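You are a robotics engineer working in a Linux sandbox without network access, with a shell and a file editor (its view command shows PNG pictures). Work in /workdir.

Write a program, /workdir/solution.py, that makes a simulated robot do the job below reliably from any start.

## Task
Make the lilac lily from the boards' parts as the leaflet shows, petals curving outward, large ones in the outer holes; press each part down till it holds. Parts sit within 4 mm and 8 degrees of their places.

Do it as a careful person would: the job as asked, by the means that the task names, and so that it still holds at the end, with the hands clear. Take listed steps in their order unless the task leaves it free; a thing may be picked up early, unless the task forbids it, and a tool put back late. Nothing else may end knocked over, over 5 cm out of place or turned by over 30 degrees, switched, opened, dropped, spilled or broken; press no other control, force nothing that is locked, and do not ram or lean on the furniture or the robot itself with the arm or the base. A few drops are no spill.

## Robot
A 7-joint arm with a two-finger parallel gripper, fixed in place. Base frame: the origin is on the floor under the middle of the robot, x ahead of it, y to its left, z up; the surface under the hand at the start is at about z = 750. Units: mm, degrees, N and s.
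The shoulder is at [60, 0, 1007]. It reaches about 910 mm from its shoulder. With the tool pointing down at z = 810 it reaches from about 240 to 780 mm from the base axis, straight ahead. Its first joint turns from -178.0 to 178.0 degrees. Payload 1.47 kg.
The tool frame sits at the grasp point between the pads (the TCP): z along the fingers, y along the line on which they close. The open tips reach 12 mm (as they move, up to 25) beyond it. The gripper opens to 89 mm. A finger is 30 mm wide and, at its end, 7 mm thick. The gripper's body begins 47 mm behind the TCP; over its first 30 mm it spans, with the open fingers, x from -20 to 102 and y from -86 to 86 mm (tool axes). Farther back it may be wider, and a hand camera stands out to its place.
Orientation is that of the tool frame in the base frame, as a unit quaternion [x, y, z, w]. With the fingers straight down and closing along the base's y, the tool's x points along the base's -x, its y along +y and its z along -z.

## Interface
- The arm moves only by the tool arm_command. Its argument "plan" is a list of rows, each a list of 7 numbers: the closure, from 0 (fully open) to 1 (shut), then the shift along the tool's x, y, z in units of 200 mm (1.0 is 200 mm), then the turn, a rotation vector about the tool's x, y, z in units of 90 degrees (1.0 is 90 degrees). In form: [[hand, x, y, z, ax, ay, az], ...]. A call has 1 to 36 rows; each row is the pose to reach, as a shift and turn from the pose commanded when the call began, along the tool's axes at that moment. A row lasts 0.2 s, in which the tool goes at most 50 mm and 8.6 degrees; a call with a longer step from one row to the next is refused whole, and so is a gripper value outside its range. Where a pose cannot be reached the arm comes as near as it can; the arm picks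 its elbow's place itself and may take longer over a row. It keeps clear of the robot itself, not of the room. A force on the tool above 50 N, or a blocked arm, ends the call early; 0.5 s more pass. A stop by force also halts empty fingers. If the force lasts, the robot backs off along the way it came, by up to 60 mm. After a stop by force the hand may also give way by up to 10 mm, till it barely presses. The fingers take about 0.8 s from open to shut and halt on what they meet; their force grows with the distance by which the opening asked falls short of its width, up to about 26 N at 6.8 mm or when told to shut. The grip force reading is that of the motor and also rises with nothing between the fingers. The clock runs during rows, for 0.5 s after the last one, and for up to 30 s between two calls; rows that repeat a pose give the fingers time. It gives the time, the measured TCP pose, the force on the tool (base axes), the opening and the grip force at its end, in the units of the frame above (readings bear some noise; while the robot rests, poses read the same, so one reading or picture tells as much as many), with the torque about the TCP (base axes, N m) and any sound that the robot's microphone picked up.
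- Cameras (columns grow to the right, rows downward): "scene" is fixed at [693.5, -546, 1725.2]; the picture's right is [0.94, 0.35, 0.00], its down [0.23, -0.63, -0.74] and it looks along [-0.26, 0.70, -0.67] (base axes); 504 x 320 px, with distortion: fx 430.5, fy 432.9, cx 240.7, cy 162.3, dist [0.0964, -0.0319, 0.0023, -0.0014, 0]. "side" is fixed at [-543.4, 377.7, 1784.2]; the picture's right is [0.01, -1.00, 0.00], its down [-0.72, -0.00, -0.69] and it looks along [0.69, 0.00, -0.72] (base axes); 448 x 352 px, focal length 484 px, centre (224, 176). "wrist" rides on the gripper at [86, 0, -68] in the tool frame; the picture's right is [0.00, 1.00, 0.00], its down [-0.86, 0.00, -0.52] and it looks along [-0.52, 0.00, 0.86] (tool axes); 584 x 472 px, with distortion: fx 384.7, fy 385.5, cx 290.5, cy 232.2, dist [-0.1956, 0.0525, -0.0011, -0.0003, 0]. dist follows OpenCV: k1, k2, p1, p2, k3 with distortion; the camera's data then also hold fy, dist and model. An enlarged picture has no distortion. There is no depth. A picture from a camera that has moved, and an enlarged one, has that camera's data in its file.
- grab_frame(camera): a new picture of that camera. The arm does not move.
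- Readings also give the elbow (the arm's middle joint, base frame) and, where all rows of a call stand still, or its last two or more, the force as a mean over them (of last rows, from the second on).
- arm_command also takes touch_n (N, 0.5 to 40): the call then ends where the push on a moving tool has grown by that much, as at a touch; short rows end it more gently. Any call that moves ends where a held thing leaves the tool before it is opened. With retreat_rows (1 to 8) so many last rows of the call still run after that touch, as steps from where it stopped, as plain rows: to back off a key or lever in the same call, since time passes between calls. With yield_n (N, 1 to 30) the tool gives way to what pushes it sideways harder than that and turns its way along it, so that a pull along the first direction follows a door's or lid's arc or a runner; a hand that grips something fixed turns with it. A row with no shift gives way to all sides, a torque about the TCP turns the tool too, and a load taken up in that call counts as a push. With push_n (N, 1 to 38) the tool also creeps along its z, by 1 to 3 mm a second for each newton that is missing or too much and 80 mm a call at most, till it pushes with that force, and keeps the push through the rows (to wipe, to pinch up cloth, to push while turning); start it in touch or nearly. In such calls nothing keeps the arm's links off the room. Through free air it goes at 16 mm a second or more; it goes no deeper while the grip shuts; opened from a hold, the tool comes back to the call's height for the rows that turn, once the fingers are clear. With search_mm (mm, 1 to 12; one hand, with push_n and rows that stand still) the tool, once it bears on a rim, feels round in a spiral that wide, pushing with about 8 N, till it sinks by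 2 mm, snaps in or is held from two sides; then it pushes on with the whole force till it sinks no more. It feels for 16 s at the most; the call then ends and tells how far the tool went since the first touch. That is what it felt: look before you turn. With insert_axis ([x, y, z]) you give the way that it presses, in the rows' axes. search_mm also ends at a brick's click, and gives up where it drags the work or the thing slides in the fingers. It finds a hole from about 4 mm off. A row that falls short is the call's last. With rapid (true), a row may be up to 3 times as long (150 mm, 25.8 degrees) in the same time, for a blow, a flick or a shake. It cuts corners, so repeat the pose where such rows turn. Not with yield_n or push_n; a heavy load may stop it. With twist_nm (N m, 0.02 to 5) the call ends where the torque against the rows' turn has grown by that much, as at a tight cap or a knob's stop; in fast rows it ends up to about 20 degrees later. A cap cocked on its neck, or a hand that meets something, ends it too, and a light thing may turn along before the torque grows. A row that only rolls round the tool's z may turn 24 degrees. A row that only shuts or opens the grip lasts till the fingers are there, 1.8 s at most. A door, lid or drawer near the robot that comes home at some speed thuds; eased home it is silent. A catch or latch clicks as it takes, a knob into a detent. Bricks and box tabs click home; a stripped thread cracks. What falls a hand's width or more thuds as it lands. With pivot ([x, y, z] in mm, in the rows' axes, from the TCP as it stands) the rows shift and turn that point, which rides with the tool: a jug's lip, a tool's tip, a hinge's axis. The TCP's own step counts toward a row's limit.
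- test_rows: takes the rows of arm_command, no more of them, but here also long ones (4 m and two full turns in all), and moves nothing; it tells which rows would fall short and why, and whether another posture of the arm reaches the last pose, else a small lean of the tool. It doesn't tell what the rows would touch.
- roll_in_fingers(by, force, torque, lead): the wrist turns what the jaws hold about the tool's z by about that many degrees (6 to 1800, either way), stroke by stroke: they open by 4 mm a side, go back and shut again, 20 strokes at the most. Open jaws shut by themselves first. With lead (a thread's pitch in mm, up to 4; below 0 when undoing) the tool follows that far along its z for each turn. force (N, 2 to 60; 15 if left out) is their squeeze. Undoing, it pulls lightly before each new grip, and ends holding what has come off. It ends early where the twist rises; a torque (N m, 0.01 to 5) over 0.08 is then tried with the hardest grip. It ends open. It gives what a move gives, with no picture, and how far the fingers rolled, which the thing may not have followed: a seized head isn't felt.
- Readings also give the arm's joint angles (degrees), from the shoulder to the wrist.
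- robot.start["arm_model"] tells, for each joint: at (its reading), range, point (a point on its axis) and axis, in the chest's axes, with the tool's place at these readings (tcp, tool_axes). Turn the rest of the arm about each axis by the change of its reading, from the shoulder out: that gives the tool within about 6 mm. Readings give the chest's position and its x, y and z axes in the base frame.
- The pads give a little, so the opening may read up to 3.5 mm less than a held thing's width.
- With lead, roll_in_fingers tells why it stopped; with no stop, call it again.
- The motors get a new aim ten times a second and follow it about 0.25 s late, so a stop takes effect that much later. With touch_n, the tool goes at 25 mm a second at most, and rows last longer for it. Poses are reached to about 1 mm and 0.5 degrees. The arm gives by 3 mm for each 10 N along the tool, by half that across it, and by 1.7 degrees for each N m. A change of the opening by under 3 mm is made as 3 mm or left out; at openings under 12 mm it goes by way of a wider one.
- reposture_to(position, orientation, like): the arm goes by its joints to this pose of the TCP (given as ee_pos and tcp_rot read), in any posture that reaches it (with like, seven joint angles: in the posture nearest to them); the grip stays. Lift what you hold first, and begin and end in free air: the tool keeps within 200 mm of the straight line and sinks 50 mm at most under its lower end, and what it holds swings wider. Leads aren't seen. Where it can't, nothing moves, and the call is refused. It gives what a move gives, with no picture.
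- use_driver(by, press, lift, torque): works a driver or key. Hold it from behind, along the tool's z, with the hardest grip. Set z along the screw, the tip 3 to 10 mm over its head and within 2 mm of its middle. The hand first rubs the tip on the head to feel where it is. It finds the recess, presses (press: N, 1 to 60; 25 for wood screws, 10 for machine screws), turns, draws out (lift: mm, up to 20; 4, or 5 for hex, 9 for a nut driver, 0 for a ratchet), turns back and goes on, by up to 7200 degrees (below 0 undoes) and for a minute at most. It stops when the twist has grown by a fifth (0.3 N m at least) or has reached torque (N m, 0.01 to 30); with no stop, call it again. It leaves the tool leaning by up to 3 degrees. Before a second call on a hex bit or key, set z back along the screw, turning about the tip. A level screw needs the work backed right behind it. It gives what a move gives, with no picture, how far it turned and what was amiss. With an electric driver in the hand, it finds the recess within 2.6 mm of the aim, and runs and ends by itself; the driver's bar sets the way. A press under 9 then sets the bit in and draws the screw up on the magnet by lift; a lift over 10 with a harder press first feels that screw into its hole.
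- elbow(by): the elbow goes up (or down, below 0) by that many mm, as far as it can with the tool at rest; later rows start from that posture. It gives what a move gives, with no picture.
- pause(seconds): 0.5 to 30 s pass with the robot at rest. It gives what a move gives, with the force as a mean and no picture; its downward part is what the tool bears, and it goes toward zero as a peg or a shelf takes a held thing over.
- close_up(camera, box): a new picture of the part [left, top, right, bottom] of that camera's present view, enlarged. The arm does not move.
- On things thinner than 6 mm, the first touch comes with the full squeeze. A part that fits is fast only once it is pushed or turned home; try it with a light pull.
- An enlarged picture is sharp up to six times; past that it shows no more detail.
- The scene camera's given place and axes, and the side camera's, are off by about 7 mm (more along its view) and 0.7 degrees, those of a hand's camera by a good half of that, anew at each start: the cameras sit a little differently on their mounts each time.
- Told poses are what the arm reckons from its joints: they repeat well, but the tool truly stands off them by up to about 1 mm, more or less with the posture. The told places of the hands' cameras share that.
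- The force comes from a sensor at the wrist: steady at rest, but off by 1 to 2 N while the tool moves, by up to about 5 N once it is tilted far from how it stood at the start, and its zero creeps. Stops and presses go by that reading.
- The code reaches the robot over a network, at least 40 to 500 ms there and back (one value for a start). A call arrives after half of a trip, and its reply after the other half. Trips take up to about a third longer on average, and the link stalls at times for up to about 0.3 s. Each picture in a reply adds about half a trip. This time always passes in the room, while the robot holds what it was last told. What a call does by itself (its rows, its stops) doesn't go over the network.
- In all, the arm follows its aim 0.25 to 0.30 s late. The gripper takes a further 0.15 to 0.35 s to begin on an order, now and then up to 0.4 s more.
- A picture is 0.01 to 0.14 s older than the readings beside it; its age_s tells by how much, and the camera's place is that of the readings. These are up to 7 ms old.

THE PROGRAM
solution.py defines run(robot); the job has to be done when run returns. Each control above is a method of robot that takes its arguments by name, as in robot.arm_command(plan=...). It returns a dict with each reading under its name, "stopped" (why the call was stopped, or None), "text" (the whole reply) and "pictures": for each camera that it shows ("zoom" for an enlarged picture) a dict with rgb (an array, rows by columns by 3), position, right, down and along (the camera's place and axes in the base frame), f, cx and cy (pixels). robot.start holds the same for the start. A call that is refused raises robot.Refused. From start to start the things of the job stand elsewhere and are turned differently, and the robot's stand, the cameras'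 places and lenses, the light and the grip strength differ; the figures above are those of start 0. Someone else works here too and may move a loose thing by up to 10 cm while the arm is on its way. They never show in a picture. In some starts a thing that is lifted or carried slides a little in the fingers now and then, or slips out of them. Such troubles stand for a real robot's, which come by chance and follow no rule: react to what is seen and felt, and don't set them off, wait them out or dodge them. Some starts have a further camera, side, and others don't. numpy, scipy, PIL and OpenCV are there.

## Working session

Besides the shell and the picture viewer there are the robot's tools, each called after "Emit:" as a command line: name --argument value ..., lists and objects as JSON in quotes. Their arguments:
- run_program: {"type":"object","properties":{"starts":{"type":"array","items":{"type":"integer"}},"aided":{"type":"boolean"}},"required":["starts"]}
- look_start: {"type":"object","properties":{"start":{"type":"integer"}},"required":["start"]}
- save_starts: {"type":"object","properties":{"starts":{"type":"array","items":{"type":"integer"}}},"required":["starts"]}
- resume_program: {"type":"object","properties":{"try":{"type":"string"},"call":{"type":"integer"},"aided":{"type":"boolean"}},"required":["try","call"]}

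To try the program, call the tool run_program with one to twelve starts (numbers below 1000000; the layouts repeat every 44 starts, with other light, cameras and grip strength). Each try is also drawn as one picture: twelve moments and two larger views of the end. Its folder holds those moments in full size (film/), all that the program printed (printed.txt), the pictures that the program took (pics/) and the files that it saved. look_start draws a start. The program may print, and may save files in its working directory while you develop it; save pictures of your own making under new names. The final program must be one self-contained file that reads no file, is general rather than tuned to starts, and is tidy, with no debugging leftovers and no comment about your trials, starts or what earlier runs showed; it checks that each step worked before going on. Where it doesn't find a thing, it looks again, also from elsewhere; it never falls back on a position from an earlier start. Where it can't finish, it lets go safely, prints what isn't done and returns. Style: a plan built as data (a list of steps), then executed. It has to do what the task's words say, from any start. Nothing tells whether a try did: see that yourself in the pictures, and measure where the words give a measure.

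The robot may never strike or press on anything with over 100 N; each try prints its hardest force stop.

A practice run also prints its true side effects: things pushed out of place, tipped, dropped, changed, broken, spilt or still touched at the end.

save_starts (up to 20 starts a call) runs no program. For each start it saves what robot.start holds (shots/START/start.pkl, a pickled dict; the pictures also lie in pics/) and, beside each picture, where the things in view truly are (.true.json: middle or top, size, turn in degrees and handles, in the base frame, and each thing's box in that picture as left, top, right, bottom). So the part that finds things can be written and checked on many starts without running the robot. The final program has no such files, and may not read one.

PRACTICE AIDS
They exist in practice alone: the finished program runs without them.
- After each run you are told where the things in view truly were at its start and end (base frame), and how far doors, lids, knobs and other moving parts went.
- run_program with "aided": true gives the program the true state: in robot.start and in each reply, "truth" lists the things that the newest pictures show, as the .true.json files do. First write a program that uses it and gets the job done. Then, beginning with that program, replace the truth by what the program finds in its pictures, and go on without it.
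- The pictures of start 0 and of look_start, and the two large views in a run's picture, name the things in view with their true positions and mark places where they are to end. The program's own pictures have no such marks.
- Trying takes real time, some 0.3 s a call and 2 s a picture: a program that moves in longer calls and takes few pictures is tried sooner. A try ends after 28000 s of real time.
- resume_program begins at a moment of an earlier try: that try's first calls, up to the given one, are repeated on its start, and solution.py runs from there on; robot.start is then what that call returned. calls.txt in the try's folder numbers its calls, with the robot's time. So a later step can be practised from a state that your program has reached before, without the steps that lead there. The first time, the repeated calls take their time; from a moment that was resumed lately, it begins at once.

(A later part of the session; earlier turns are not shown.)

View /workdir/view/m.png

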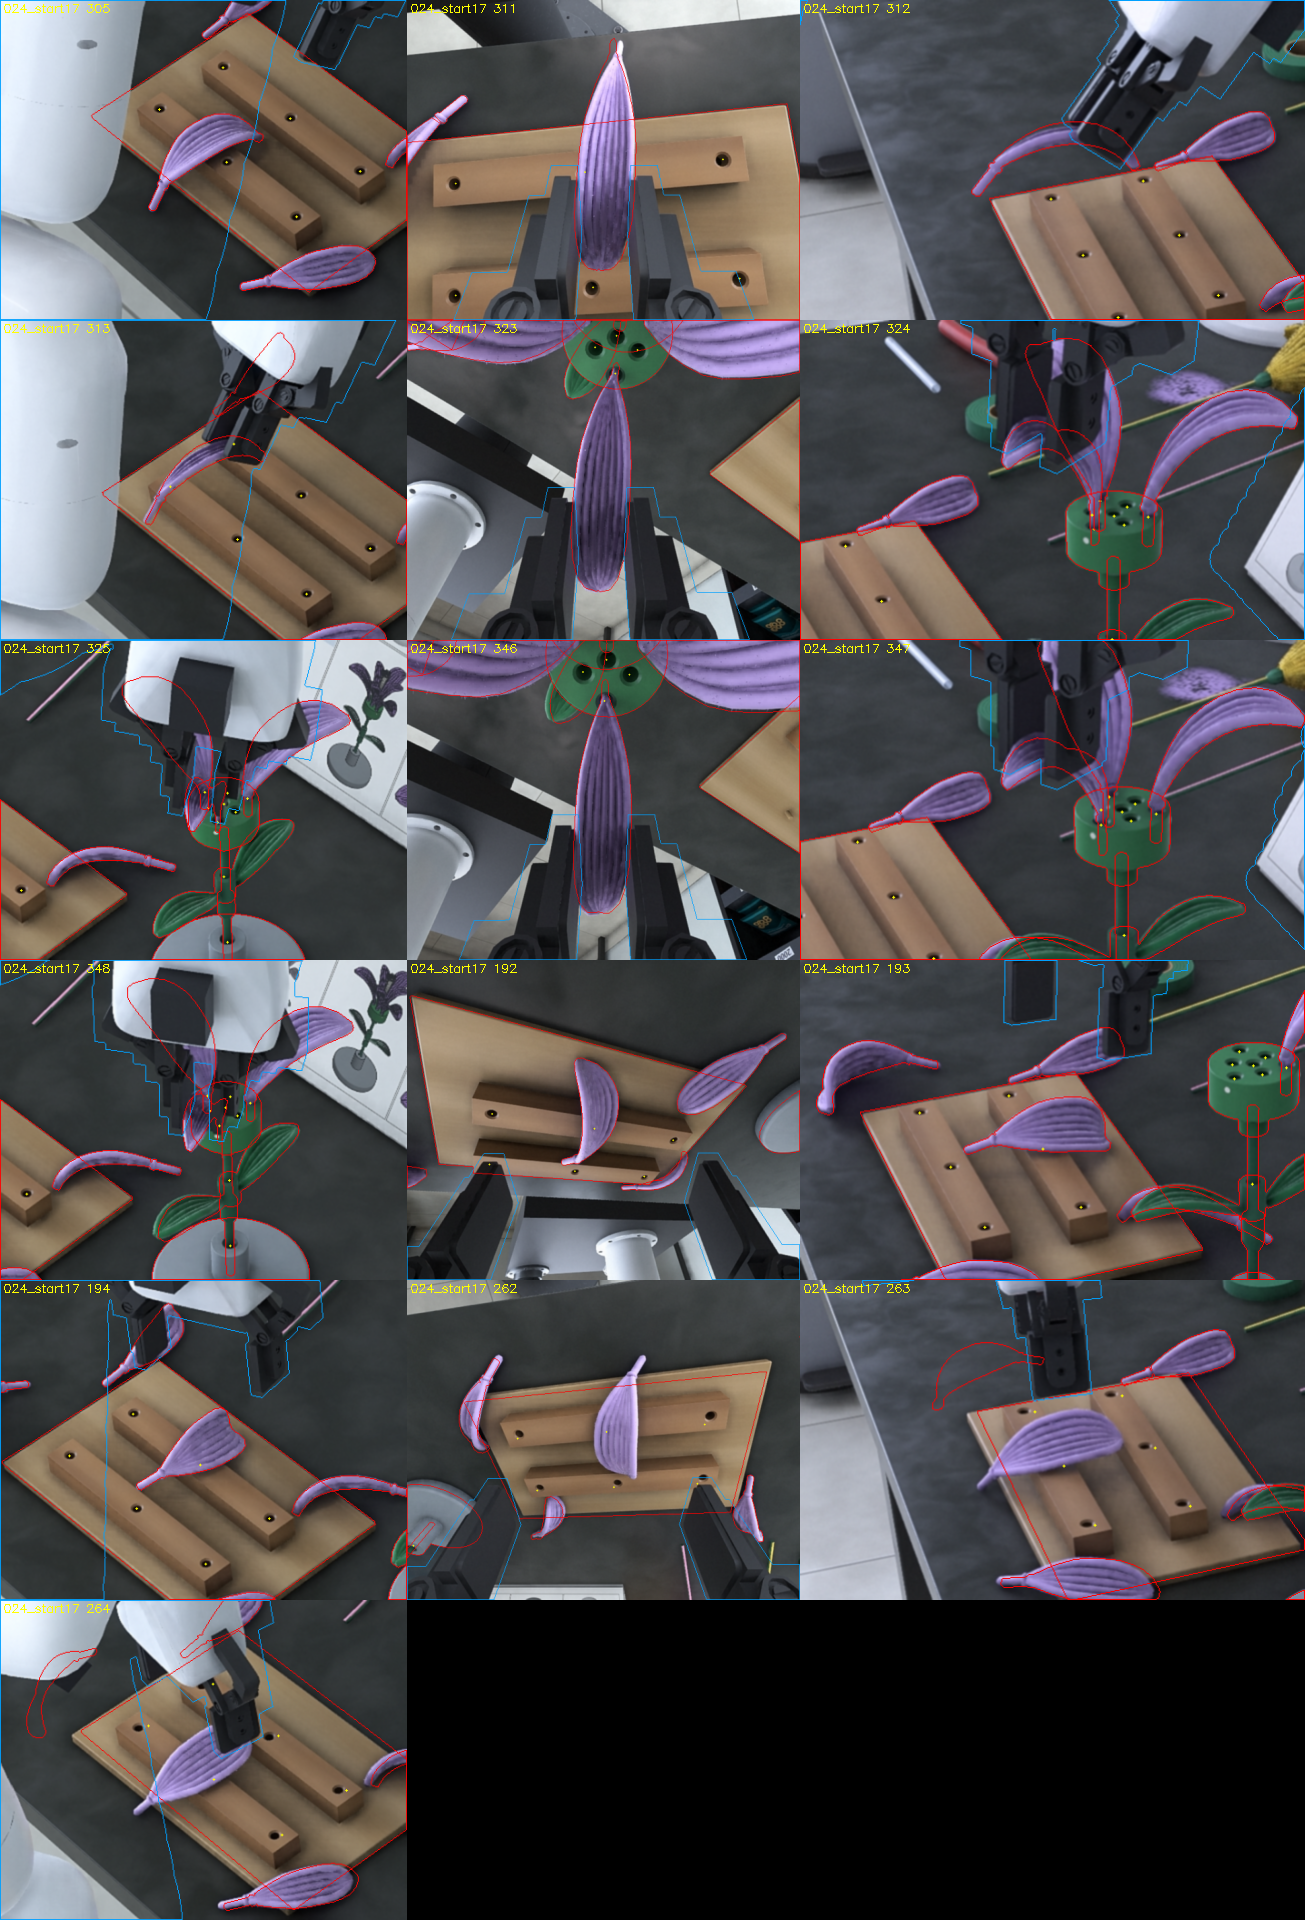

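```bash
cd /workdir && python tools/lg.py 024_start23 55 491 | grep -v 'in_hand 0.[789].*err\[-\?[01][^ ]* -\?[01][^ ]* -\?[01][^ ]*\]' | grep -v '> look_again\|< insert\|swing\|inspect 0.[7-9]'
```

```text
57 < inspect True [-0.2 -0.1 0.1 0 0.1 -0] up [-0.3 -0.1 100]
57 < carry_out ======== stem True
57 < choose_pick leaf pair@[464 -490 757] cost 84/34 up [0.1 96 24] hold [28 23 23] z [12 -92 -34] w 7.2 open 21 tilt 5
69 in_hand 0.50 sc 0.79 leaf pair err[0 1.9 -1.6] tilt 71/73 yaw -16/-14
69 < check_hold [0.4 -0.5 0.2 -3.1 -0.8 6.9]
71 > line_up stem [0 0 75] final=True up [0 0 100] yaw 90
75 in_hand 0.58 sc 0.76 leaf pair err[0.7 1.6 -2.7] tilt 9/10 yaw 1/3
75 < check_hold [-1 -1.5 0.9 -6.3 1.1 6.5]
77 r10 {touch_n: 3} [453.4 -119.4 930.1] F [0 -0.6 0.5] w 4.80 25.70 TOUCH
77 < lower False h 59.5
78 r6 {push_n: 6.0, search_mm: 4} [454.6 -119.3 923.3] F [1.4 -0.2 -0.6] w 6.50 27.50 stopped in row 6: it sank and bears again, or is held from t
82 < check_hold [-2.6 -2.5 0.6 -8.1 2.4 3.5]
83 r19 {touch_n: 4} [454.9 -119.1 922.6] F [0 -0.3 -0.8] w 6.80 27.60 TOUCH
83 < lower False h 54.8
89 < inspect True [-0.6 -0.4 0.3 0.4 0 -18.7] up [-0.1 0.7 100]
89 < carry_out ======== leaf pair True cpu 2.7
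89 < choose_pick calyx@[289 -333 750] cost 9/0 up [1.9 -0.9 100] hold [0 0 41] z [0 0 -100] w 45 open 60 tilt 1
105 > line_up stem [0 0 126] final=True up [0 0 100] yaw 11
115 r2 {touch_n: 4} [429.2 -142.4 939.3] F [-0.5 0.1 3.4] w 45.60 27.40
116 r6 {push_n: 25.9} [430.6 -142.7 938] F [-7.9 2.2 26.4] w 45.60 27.70 snap
117 r1 [428.7 -142 938.1] F [2.1 -1.3 -5.3] w 45.60 27.90
123 < inspect True [0.3 -0.2 0.2 -0.1 -0.1 -0.4] up [0.2 -0.3 100]
123 < carry_out ======== calyx True
123 < choose_pick large@[412 146 760] cost 41/7 up [-97 -14 17] hold [-19 28 67] z [94 17 -28] w 8 open 23 tilt 2
144 PRINT large: it is not in the fingers
144 < choose_pick large@[351 160 780] cost 48/2 up [-84 -50 18] hold [-16 28 66] z [98 10 -16] w 10 open 28 tilt 20
154 > line_up board [-20 15 43] final=False up [-96 -21 15] yaw 0
156 r4 {touch_n: 4} [397.1 143.6 810.9] F [0.1 -0.2 0.5] w 7.20 7.60 TOUCH
156 < lower False h 2.3
162 fit inspect 0.20 large err[4.9 4.3 23.6] tilt 81/51 yaw -94/-87
170 < inspect False [-33.6 -17.1 17.1 8.5 52 55.7] up [-97 -18.9 15.2]
170 < choose_pick large@[326 162 760] cost 53/20 up [-43 -65 62] hold [0 30 91] z [0 25 -96] w 37 open 45 tilt 40
182 in_hand 0.78 sc 0.49 large err[-1 3.2 2.5] tilt 54/49 yaw -92/-87
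186 in_hand 0.00 sc 0.49 large err[53.9 -36.2 155.3] tilt 23/62 yaw -81/29
197 PRINT large: it is not in the fingers
197 < choose_pick large@[568 -169 752] cost 50/7 up [-91 -24 32] hold [-19 21 63] z [94 21 -26] w 8.8 open 21 tilt 1
205 r1 [543.3 -112.3 787.5] F [0.7 0.7 3.5] w 8.00 13.30
207 > line_up board [-20 15 40] final=False up [-86 -40 29] yaw 0
209 r4 {touch_n: 4} [392.2 144.6 812.8] F [-0.1 -0.2 0.8] w 7.20 8.00 TOUCH
209 < lower False h 3.5
215 < inspect False [-22.6 -12.5 4.7 -0.8 28.4 28.2] up [-63.3 -65.6 41]
215 < choose_pick large@[326 158 775] cost 52/7 up [-63 -65 41] hold [-19 28 67] z [94 17 -28] w 8 open 44 tilt 23 cpu 1.6
223 r1 [406.7 149.4 803.2] F [2.2 -2 5] w 11.60 17.40
225 > line_up board [-20 15 40] final=False up [-86 -40 29] yaw 0
233 < inspect False [-6.6 -1.5 -3.9 3.4 5.7 28.1] up [-43.1 -66.7 60.7]
233 < choose_pick large@[325 142 762] cost 41/14 up [-43 -66 60] hold [0 23 87] z [0 25 -96] w 37 open 51 tilt 41
245 in_hand 0.73 sc 0.50 large err[-2.9 2.6 1.4] tilt 58/52 yaw -76/-71
246 > line_up calyx [0 16 20] final=True up [0 0 100] yaw 0
250 in_hand 0.61 sc 0.50 large err[-0.7 4 -0.2] tilt 3/7 yaw -76/-77
250 < check_hold [-4.1 -0.9 2.9 -6.1 1.5 1.3]
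255 in_hand 0.53 sc 0.51 large err[-0.8 4.7 1.5] tilt 1/9 yaw -76/-80
255 < check_hold [-4 -0.8 1.8 -5.7 1.2 -0]
256 r4 {touch_n: 4} [462.2 -134.3 1006.9] F [0.1 0.4 3.7] w 17.70 27.50
257 r6 {push_n: 15.8} [466.3 -133 1002.2] F [4.2 3.5 13.1] w 17.30 27.40
258 r1 [464.6 -132.5 1003.6] F [4.9 2.4 3.5] w 17.30 27.60
259 r6 {push_n: 23.8} [468.3 -132.4 995.1] F [8.8 5.4 17.4] w 11.60 27.60
260 r1 [464.6 -132.2 995.9] F [4.7 4.2 5.8] w 10.40 27.80
262 PRINT large: it did not snap in
263 > line_up calyx [0 16 20] final=True up [0 0 100] yaw 0
267 in_hand 0.24 sc 0.51 large err[6.9 26.5 -13] tilt 1/69 yaw -81/-140
267 PRINT large: it sits askew in the fingers
269 > line_up board [-20 15 36] final=False up [-70 -57 41] yaw 0
270 < check_hold [-4 -0.8 1.8 -5.7 1.2 -0]
277 fit inspect 0.46 large err[-2.2 2.2 -2.4] tilt 51/54 yaw -61/-56
285 < inspect False [38.9 9.7 6.5 14.3 -35 -5.8] up [45.9 -63 62.6]
285 < choose_pick large@[343 95 763] cost 52/12 up [47 -65 58] hold [22 27 68] z [-94 17 -28] w 8 open 49 tilt 19
293 r1 [403.2 147.4 805.2] F [1 3.6 8.5] w 12.30 16.50
295 > line_up board [-20 15 40] final=False up [86 -40 29] yaw 0
303 < inspect False [12.7 -15.3 3.5 -5.8 -22.1 -36] up [67.2 -64.1 37.1]
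303 < choose_pick large@[320 124 777] cost 72/20 up [67 -64 37] hold [0 17 81] z [0 86 -50] w 37 open 45 tilt 42
317 > line_up calyx [14 -8.3 20] final=True up [0 0 100] yaw -120
321 fit line_up 0.12 [0.1 -0.1 0.2 0 0 -0] calyx err[-3.7 5.2 0.2] tilt 0/0 yaw -77/-83
323 r9 {touch_n: 3} [419.4 -172.9 1015] F [0 -1 1.5] w 17.70 23.40 TOUCH
323 < lower False h 17.3
324 r6 {push_n: 6.1, search_mm: 4} [418.5 -176.8 999.3] F [1.1 -1.4 1.7] w 17.70 23.60 stopped in row 6: it sank and bears again, or is held from t
330 r6 {push_n: 16.1} [419.5 -177.2 997.7] F [-1.6 -2.8 16] w 17.70 23.90 snap
331 r1 [417.9 -176.4 998.3] F [2.7 -0.6 -8] w 17.70 23.50
337 < inspect True [-1.9 3.1 1.2 -0.7 -0.9 -3] up [1.5 -1.2 100]
337 < carry_out ======== large True cpu 17.7
337 < choose_pick large@[252 228 752] cost 58/7 up [-91 -24 32] hold [-19 21 63] z [94 21 -26] w 8.8 open 27 tilt 1
346 r1 [210 181.4 787.3] F [-2.5 -0.1 3.3] w 8.70 14.90
347 ! refused reposture_to it found no way there; nothing moved [-12.8 -11.8 45.4 143.7 -79.6 2 -20.1] from [-34.5 -20.1 72.5 145 -152.9 -45.3 -58.3]
348 ! refused reposture_to it found no way there; nothing moved [-12.8 -11.8 45.4 143.7 -79.6 2 -20.1] from [-25 -16.4 60.5 144.1 -116.5 -22 -38.4]
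349 ! refused reposture_to it found no way there; nothing moved [-21.2 -18.9 46.7 139.1 -52.8 13.2 14.7] from [-51.2 -34.4 75.1 135.7 -99.3 -22.8 11.4]
351 > line_up board [-20 15 40] final=False up [-86 -40 29] yaw 0
353 r4 {touch_n: 4} [386.5 147.1 811.9] F [-0.2 -0.3 0.7] w 6.80 9.00 TOUCH
353 < lower False h 2.2
359 < inspect False [-18.2 -1 -3.7 5.9 13.7 24.2] up [-46 -65 60.5]
359 < choose_pick large@[320 153 762] cost 47/15 up [-46 -65 60] hold [0 26 86] z [0 50 -86] w 37 open 45 tilt 32
374 in_hand 0.10 sc 0.48 large err[-31.4 -17.8 -16.3] tilt 70/97 yaw -89/-135
374 PRINT large: it sits askew in the fingers
376 > line_up board [-20 -45 36] final=False up [-70 -57 41] yaw 180
384 fit inspect 0.05 large err[28.2 6.5 -43.8] tilt 42/136 yaw 83/-66
393 < inspect False [-11.3 10.7 -10.6 12 0.7 -18.1] up [22.3 -63.5 74]
393 < choose_pick large@[288 65 761] cost 60/2 up [-87 -38 29] hold [-16 28 66] z [98 10 -16] w 10 open 28 tilt 11
403 ! refused reposture_to it found no way there; nothing moved [41.6 -7.4 -5.8 147.5 82 3.7 47.8] from [49.5 -9.2 -0.8 149.7 164.1 -38.1 87.5]
404 ! refused reposture_to it found no way there; nothing moved [41.6 -7.4 -5.8 147.5 82 3.7 47.8] from [43.2 -8.3 -1.1 148.7 123.3 -17 67.5]
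405 ! refused reposture_to it found no way there; nothing moved [33.7 -5.6 -10.9 145.4 -0.1 45.5 8] from [118 -25.7 -75.7 140.3 100.4 -20.3 18.8]
405 ! refused reposture_to it found no way there; nothing moved [75.8 -15.6 -43.3 142.8 50.2 12.6 13.4] from [118 -25.7 -75.7 140.3 100.4 -20.3 18.8]
407 > line_up board [-20 15 43] final=False up [-96 -21 15] yaw 0
409 r4 {touch_n: 4} [388 141.1 810.7] F [-0.1 -0.6 3.2] w 6.80 6.90
409 < lower False h 2.2
415 fit inspect 0.34 large err[6.9 1.6 13.6] tilt 76/67 yaw -78/-93
424 < inspect False [-24.5 -16.7 12.6 2.2 38.9 56.5] up [-93 -27.2 24.8]
424 < choose_pick large@[313 160 777] cost 48/12 up [-62 -67 39] hold [-22 20 63] z [94 21 -26] w 7.9 open 45 tilt 18
432 r1 [388.1 151.3 810.2] F [1.9 -5.1 10.7] w 13.10 22.90
434 > line_up board [-20 15 40] final=False up [-86 -40 29] yaw 0
442 < inspect False [-11.4 -1.9 -5.4 4.9 5.9 25.1] up [-39.4 -67 62.9]
442 < choose_pick large@[316 143 761] cost 42/14 up [-39 -67 62] hold [0 23 87] z [0 25 -96] w 37 open 51 tilt 39
454 in_hand 0.72 sc 0.50 large err[-1.8 2.5 2.5] tilt 55/50 yaw -77/-74
454 < check_hold [-1.1 -0.9 2.5 -5.2 0.8 1]
455 > line_up calyx [0 16 20] final=True up [0 0 100] yaw 0
459 in_hand 0.62 sc 0.50 large err[-1.3 4.4 1.1] tilt 1/6 yaw -77/-78
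459 < check_hold [-1.6 -1.1 1 -6 0.6 0.6]
459 fit line_up 0.36 [0 0.1 0 0 0 -0.1] large err[-1.5 0.4 1] tilt 1/0 yaw 160/160
461 r9 {touch_n: 3} [465.3 -133.3 1024.1] F [-0.1 0 1.2] w 17.70 28.20 TOUCH
461 < lower False h 19.1
462 r6 {push_n: 5.9, search_mm: 4} [460.8 -130.9 1015.5] F [0.3 1.1 -0.5] w 6.10 27.00 stopped in row 6: it sank and bears again, or is held from t
466 in_hand 0.22 sc 0.50 large err[4.4 25.6 -13.1] tilt 3/70 yaw -78/-129
466 PRINT large: it sits askew in the fingers
467 > line_up board [-20 15 36] final=False up [-70 -57 41] yaw 0
468 < check_hold [-1.6 -1.1 1 -6 0.6 0.6]
469 r4 {touch_n: 4} [408.2 128.1 803.9] F [0.7 -0.3 0.6] w 4.00 26.00 TOUCH
469 < lower False h 2.7
475 fit inspect 0.14 large err[-0.1 13 -6.7] tilt 53/51 yaw -74/-40
483 fit find_again 0.13 [0.9 0.9 -0.2 0 0 -2.7] board err[6.8 -5.7 0.3] tilt 0/0 yaw -89/-83
483 fit find_again 0.16 [0.1 1.8 0 0 0 -0.6] board err[7 -3.9 0.3] tilt 0/0 yaw -89/-83
483 < inspect False [20.1 7.8 4.9 2.7 -13.2 -3.3] up [18.4 -77.8 60.1] cpu 1.7
483 < choose_pick large@[342 80 762] cost 62/12 up [37 -68 62] hold [22 27 68] z [-94 17 -28] w 8 open 54 tilt 21
484 PRINT time limit
```

```bash
cd /workdir && python tools/lg.py 024_start13 55 520 | grep -v 'in_hand 0.[789].*err\[-\?[01][^ ]* -\?[01][^ ]* -\?[01][^ ]*\]' | grep -v '> look_again\|< insert\|swing\|inspect 0.[7-9]'; python tools/lg.py 024_start0 57 90
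```

```text
57 < inspect True [0.1 0 0.2 0.1 -0.1 -0.8] up [0.2 0.1 100]
57 < carry_out ======== stem True
57 < choose_pick leaf pair@[694 112 758] cost 12/0 up [-1.4 -0.4 100] hold [0 0 29] z [0 0 -100] w 14 open 29 tilt 1
67 r6 [693.8 113.2 819.7] F [-0.2 0.4 0.6] w 12.50 0.00 LEFT
71 in_hand 0.14 sc 0.81 leaf pair err[-0.2 4.3 44.8] tilt 9/0 yaw -101/78
82 PRINT leaf pair: it is not in the fingers
82 < choose_pick leaf pair@[692 112 758] cost 13/0 up [0.8 -0.6 100] hold [0 0 29] z [0 0 -100] w 14 open 29 tilt 1
95 > line_up stem [0 0 75] final=True up [0 0 100] yaw 120
101 r10 {touch_n: 3} [532.8 325.2 933.8] F [1.7 -0.2 1.8] w 12.50 1.00 LEFT
101 < lower False h 59.5
102 r6 {push_n: 6.7, search_mm: 4} [533.5 325.1 864.2] F [-2 -1.1 8] w 12.80 2.10
106 < check_hold [-1.8 -0.9 -11.1 0.4 -0.4 -0.3]
113 < inspect True [-0.9 -0.1 0.7 -0.6 0.2 -0.5] up [-0.4 -1.1 100]
113 < carry_out ======== leaf pair True cpu 2.6
113 < choose_pick calyx@[524 106 773] cost 38/0 up [-80 59 -0.3] hold [-6.9 6.9 37] z [50 -50 -70] w 46 open 60 tilt 46
127 in_hand 0.67 sc 1.01 calyx err[1.9 0 0.6] tilt 97/90 yaw -123/-133
127 < check_hold [-2.4 -0.7 2 0.1 9.4 1.1]
128 ! refused reposture_to it found no way there; nothing moved [9.4 18.3 6.1 104.6 57.3 70.6 62] from [38.9 16.1 5.5 122.6 116 -50.3 -43.1]
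128 ! refused reposture_to it found no way there; nothing moved [24.2 17.2 5.8 113.6 86.6 10.1 9.4] from [38.9 16.1 5.5 122.6 116 -50.3 -43.1]
131 > line_up stem [0 0 126] final=True up [0 0 100] yaw 180
145 r2 {touch_n: 4} [536.6 312.9 935.1] F [-2.2 1.4 3.9] w 45.60 27.80
146 r6 {push_n: 26.4} [537.6 313.8 933.2] F [-8.4 -1.1 26.3] w 45.60 28.70 snap
147 r1 [536.2 313.3 933.3] F [-1.4 2.7 -1.1] w 45.60 27.60
153 < inspect True [-0.1 -0.4 0.2 -0.7 0 2.9] up [-0.1 -1.2 100]
153 < carry_out ======== calyx True
153 < choose_pick large@[254 444 760] cost 15/0 up [0 -6.2 99] hold [0 28 79] z [0 0 -100] w 37 open 51 tilt 4
163 r1 [279.7 466.9 837.1] F [0.1 0.2 2.7] w 17.30 28.20
169 > line_up calyx [-14 -8.3 20] final=True up [0 0 100] yaw 120
179 r3 {touch_n: 4} [577.4 325.5 999] F [0.8 0.3 1.1] w 17.30 27.90 TOUCH
180 r6 {push_n: 16.6} [578.6 325.4 997.2] F [2 -0.7 14.7] w 17.30 27.60 snap
181 r1 [578.1 325.6 997.6] F [2.3 0.1 3.4] w 17.30 27.50
187 fit inspect 0.69 large err[0 -0.1 0.1] tilt 1/0 yaw -88/-87
187 < inspect True [0.4 0.6 0.8 -1.2 0.1 -0.6] up [-0.2 -2.1 100]
187 < carry_out ======== large True cpu 2.0
187 < choose_pick large@[243 509 763] cost 43/7 up [67 -40 61] hold [19 21 63] z [-94 21 -26] w 8.8 open 43 tilt 5
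197 > line_up board [-40 15 41] final=False up [86 -33 36] yaw 180
205 fit inspect 0.14 large err[-1.2 0 9.1] tilt 73/50 yaw 177/152
213 < inspect False [51.7 -15 32.4 -14.1 -51.4 -0.5] up [50.8 -80.9 29.6]
213 < choose_pick large@[235 537 760] cost 48/14 up [-42 -64 63] hold [0 23 87] z [0 25 -96] w 37 open 51 tilt 39
221 r1 [182.9 477.1 804.5] F [0.3 -2.3 7.4] w 19.20 27.00
225 in_hand 0.31 sc 0.51 large err[-15.5 -5.6 -27] tilt 35/109 yaw 153/65
225 PRINT large: it sits askew in the fingers
229 > line_up board [-60 15 36] final=False up [-70 -57 41] yaw 0
230 r4 {touch_n: 4} [251.1 507.3 808.8] F [-2.6 0.9 0.3] w 5.10 26.10
231 r4 {touch_n: 4} [251.5 507.6 807.6] F [-2.2 1 0.8] w 5.10 26.30 TOUCH
231 < lower False h 9.0
232 r1 [251.5 507.6 807.6] F [-2.6 0.8 0.3] w 44.80 0.00
233 r3 [275.7 508.6 823.7] F [-2.7 0.9 0.1] w 44.80 0.00
234 r1 [275.6 508.7 823.8] F [-2.7 0.9 0.1] w 88.30 0.00
237 fit inspect 0.06 large err[5.4 0.6 -11.4] tilt 68/56 yaw -57/153
245 < inspect False [-6.3 -1 7.8 -12 15.8 5.8] up [-22.1 -90.2 37.2]
245 < choose_pick large@[299 463 761] cost 43/7 up [-91 -25 32] hold [-19 28 67] z [94 17 -28] w 8 open 21 tilt 3
255 > line_up board [40 15 41] final=False up [-86 -33 36] yaw 180
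257 r4 {touch_n: 4} [278.6 406.4 811.8] F [-0.5 0.6 1] w 7.20 6.50 TOUCH
263 < inspect False [-24.8 -6 5.6 -2.4 18.1 10.4] up [-34.7 -67.2 65.4]
263 < choose_pick large@[339 437 760] cost 67/16 up [-34 -67 65] hold [-24 26 69] z [92 19 -31] w 7.5 open 53 tilt 19
271 r1 [276.1 396.5 808.4] F [-3.3 -0.2 7.1] w 11.50 20.40
273 > line_up board [40 15 41] final=False up [-86 -33 36] yaw 180
281 < inspect False [-25.7 -9.8 2.5 -2.3 20.3 9] up [-35.6 -67.4 64.8]
281 < choose_pick large@[345 439 761] cost 74/32 up [-35 -67 64] hold [0 -7.9 61] z [0 86 -50] w 36 open 45 tilt 25
288 r9 {touch_n: 5} [304.2 431.1 807.5] F [-0.4 0.6 3.7] w 44.80 0.00
289 r1 [304.2 431.4 807.7] F [-0.2 -0.6 1.2] w 0.00 21.80 LEFT
293 in_hand 0.06 sc 0.48 large err[41.4 -3.6 -22.5] tilt 48/90 yaw 129/-5
304 PRINT large: it is not in the fingers
304 < choose_pick large@[347 434 759] cost 76/16 up [-37 -66 64] hold [-24 26 69] z [92 19 -31] w 7.5 open 51 tilt 18
312 r1 [281.9 397.7 809] F [-3.1 0.5 7.8] w 12.50 18.80
314 > line_up board [40 15 41] final=False up [-86 -33 36] yaw 180
322 < inspect False [-20.5 -5.1 6.2 -3.3 17 14.7] up [-38.2 -66.5 64.1]
322 < choose_pick large@[343 444 760] cost 73/16 up [-38 -66 64] hold [-24 26 69] z [92 19 -31] w 7.5 open 51 tilt 19
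330 r1 [283.7 400.3 809.5] F [-3.8 0.1 8.9] w 11.20 13.90
332 > line_up board [40 15 41] final=False up [-86 -33 36] yaw 180
340 < inspect False [-6.2 -10 2.3 -5.5 12.5 22.4] up [-41.6 -65.8 62.7]
340 < choose_pick large@[338 459 761] cost 66/20 up [-41 -65 62] hold [-27 19 65] z [92 23 -28] w 7.5 open 49 tilt 9
348 r1 [289.9 418.2 812.8] F [-3 -0.9 14.3] w 13.10 20.90
350 > line_up board [40 15 37] final=False up [-70 -47 52] yaw 180
358 < inspect False [-27.1 -5.7 5.9 8.1 29.1 29.2] up [-65.4 -39.8 64.4]
358 < choose_pick large@[349 439 760] cost 46/7 up [-65 -39 64] hold [-19 21 63] z [94 21 -26] w 8.8 open 44 tilt 6
366 r1 [297.5 418.9 808] F [-1.6 0.6 3.3] w 8.30 11.10
368 > line_up board [40 15 41] final=False up [-86 -33 36] yaw 180
376 < inspect False [-36.4 -4.1 5.5 11.5 33.4 25] up [-66.5 -37.6 64.5]
376 < choose_pick large@[354 430 759] cost 45/7 up [-66 -37 64] hold [-19 21 63] z [94 21 -26] w 8.8 open 44 tilt 8
384 r1 [300.6 418.1 809.2] F [-1.2 1.1 3.7] w 8.80 12.20
386 > line_up board [40 15 41] final=False up [-86 -33 36] yaw 180
394 < inspect False [-33.2 -3.9 7.2 9.6 30.8 26.3] up [-64.8 -39.8 65]
394 < choose_pick large@[351 430 760] cost 47/7 up [-64 -39 65] hold [-19 21 63] z [94 21 -26] w 8.8 open 44 tilt 7
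404 > line_up board [40 15 41] final=False up [-86 -33 36] yaw 180
412 < inspect False [-33.5 -5 8 9.1 31.9 25.8] up [-65.5 -40.5 63.7]
412 < choose_pick large@[351 429 761] cost 48/7 up [-65 -40 63] hold [-19 21 63] z [94 21 -26] w 8.8 open 44 tilt 6
420 r1 [297.3 414.1 807.9] F [-0.6 -0.3 3.1] w 8.30 11.50
422 > line_up board [40 15 41] final=False up [-86 -33 36] yaw 180
430 < inspect False [-34.9 -5.2 7.9 9.6 33.3 24.7] up [-66.1 -40.5 63.2]
430 < choose_pick large@[352 426 762] cost 49/7 up [-66 -40 63] hold [-19 21 63] z [94 21 -26] w 8.8 open 44 tilt 6
438 r1 [297.8 413.7 808.5] F [-0.7 0.3 3.1] w 8.80 12.80
440 > line_up board [40 15 41] final=False up [-86 -33 36] yaw 180
448 < inspect False [-34 -4.9 8.1 9.3 33.1 26] up [-66.9 -39.9 62.7]
448 < choose_pick large@[352 426 762] cost 49/7 up [-66 -39 62] hold [-19 21 63] z [94 21 -26] w 8.8 open 43 tilt 6
458 > line_up board [40 15 41] final=False up [-86 -33 36] yaw 180
466 < inspect False [-34.2 -5.1 7.7 9.5 33.4 25.3] up [-66.7 -40.1 62.8]
466 < choose_pick large@[352 425 762] cost 50/7 up [-66 -40 62] hold [-19 21 63] z [94 21 -26] w 8.8 open 44 tilt 6
476 > line_up board [40 15 41] final=False up [-86 -33 36] yaw 180
484 < inspect False [-33.9 -4.8 9.2 8.6 33 26] up [-66.9 -40.7 62.2]
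484 < choose_pick large@[352 424 763] cost 50/7 up [-66 -40 62] hold [-19 21 63] z [94 21 -26] w 8.8 open 43 tilt 5
494 > line_up board [40 15 41] final=False up [-86 -33 36] yaw 180
502 < inspect False [-34.7 -4.2 8.1 9.5 33.4 25.5] up [-66.9 -39.9 62.8]
502 < choose_pick large@[353 423 762] cost 49/7 up [-66 -39 62] hold [-19 21 63] z [94 21 -26] w 8.8 open 43 tilt 6
512 > line_up board [40 15 41] final=False up [-86 -33 36] yaw 180
517 PRINT time limit
57 fit inspect 0.77 stem err[-0.5 0.5 -0.3] tilt 0/0 yaw -46/-47
57 < inspect True [0 -0.1 -0.1 0.1 -0.1 -0.4] up [0.2 0.1 100]
57 < carry_out ======== stem True
57 < choose_pick leaf pair@[661 179 758] cost 14/0 up [-0.4 0.6 100] hold [0 0 29] z [0 0 -100] w 14 open 29 tilt 0
69 in_hand 0.80 sc 0.87 leaf pair err[0.3 0.4 0.6] tilt 0/0 yaw -78/-79
70 . swing [30.9 15.1 5.1 103.2 -0.6 60.7 122] dq 42 dt 1.8 off 16 the held thing left the tool; the commanded pose is now the measured one
73 in_hand 0.02 sc 0.87 leaf pair err[-73.3 46.5 152] tilt 3/1 yaw -86/-85
75 > look_again (array([501.7, 319.8, 770]), 300)
84 PRINT leaf pair: it is not in the fingers
84 PRINT no leaf pair could be gripped
84 PRINT Not done: leaf pair, calyx, large, large, large, small, small, small, stamen bunch
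```

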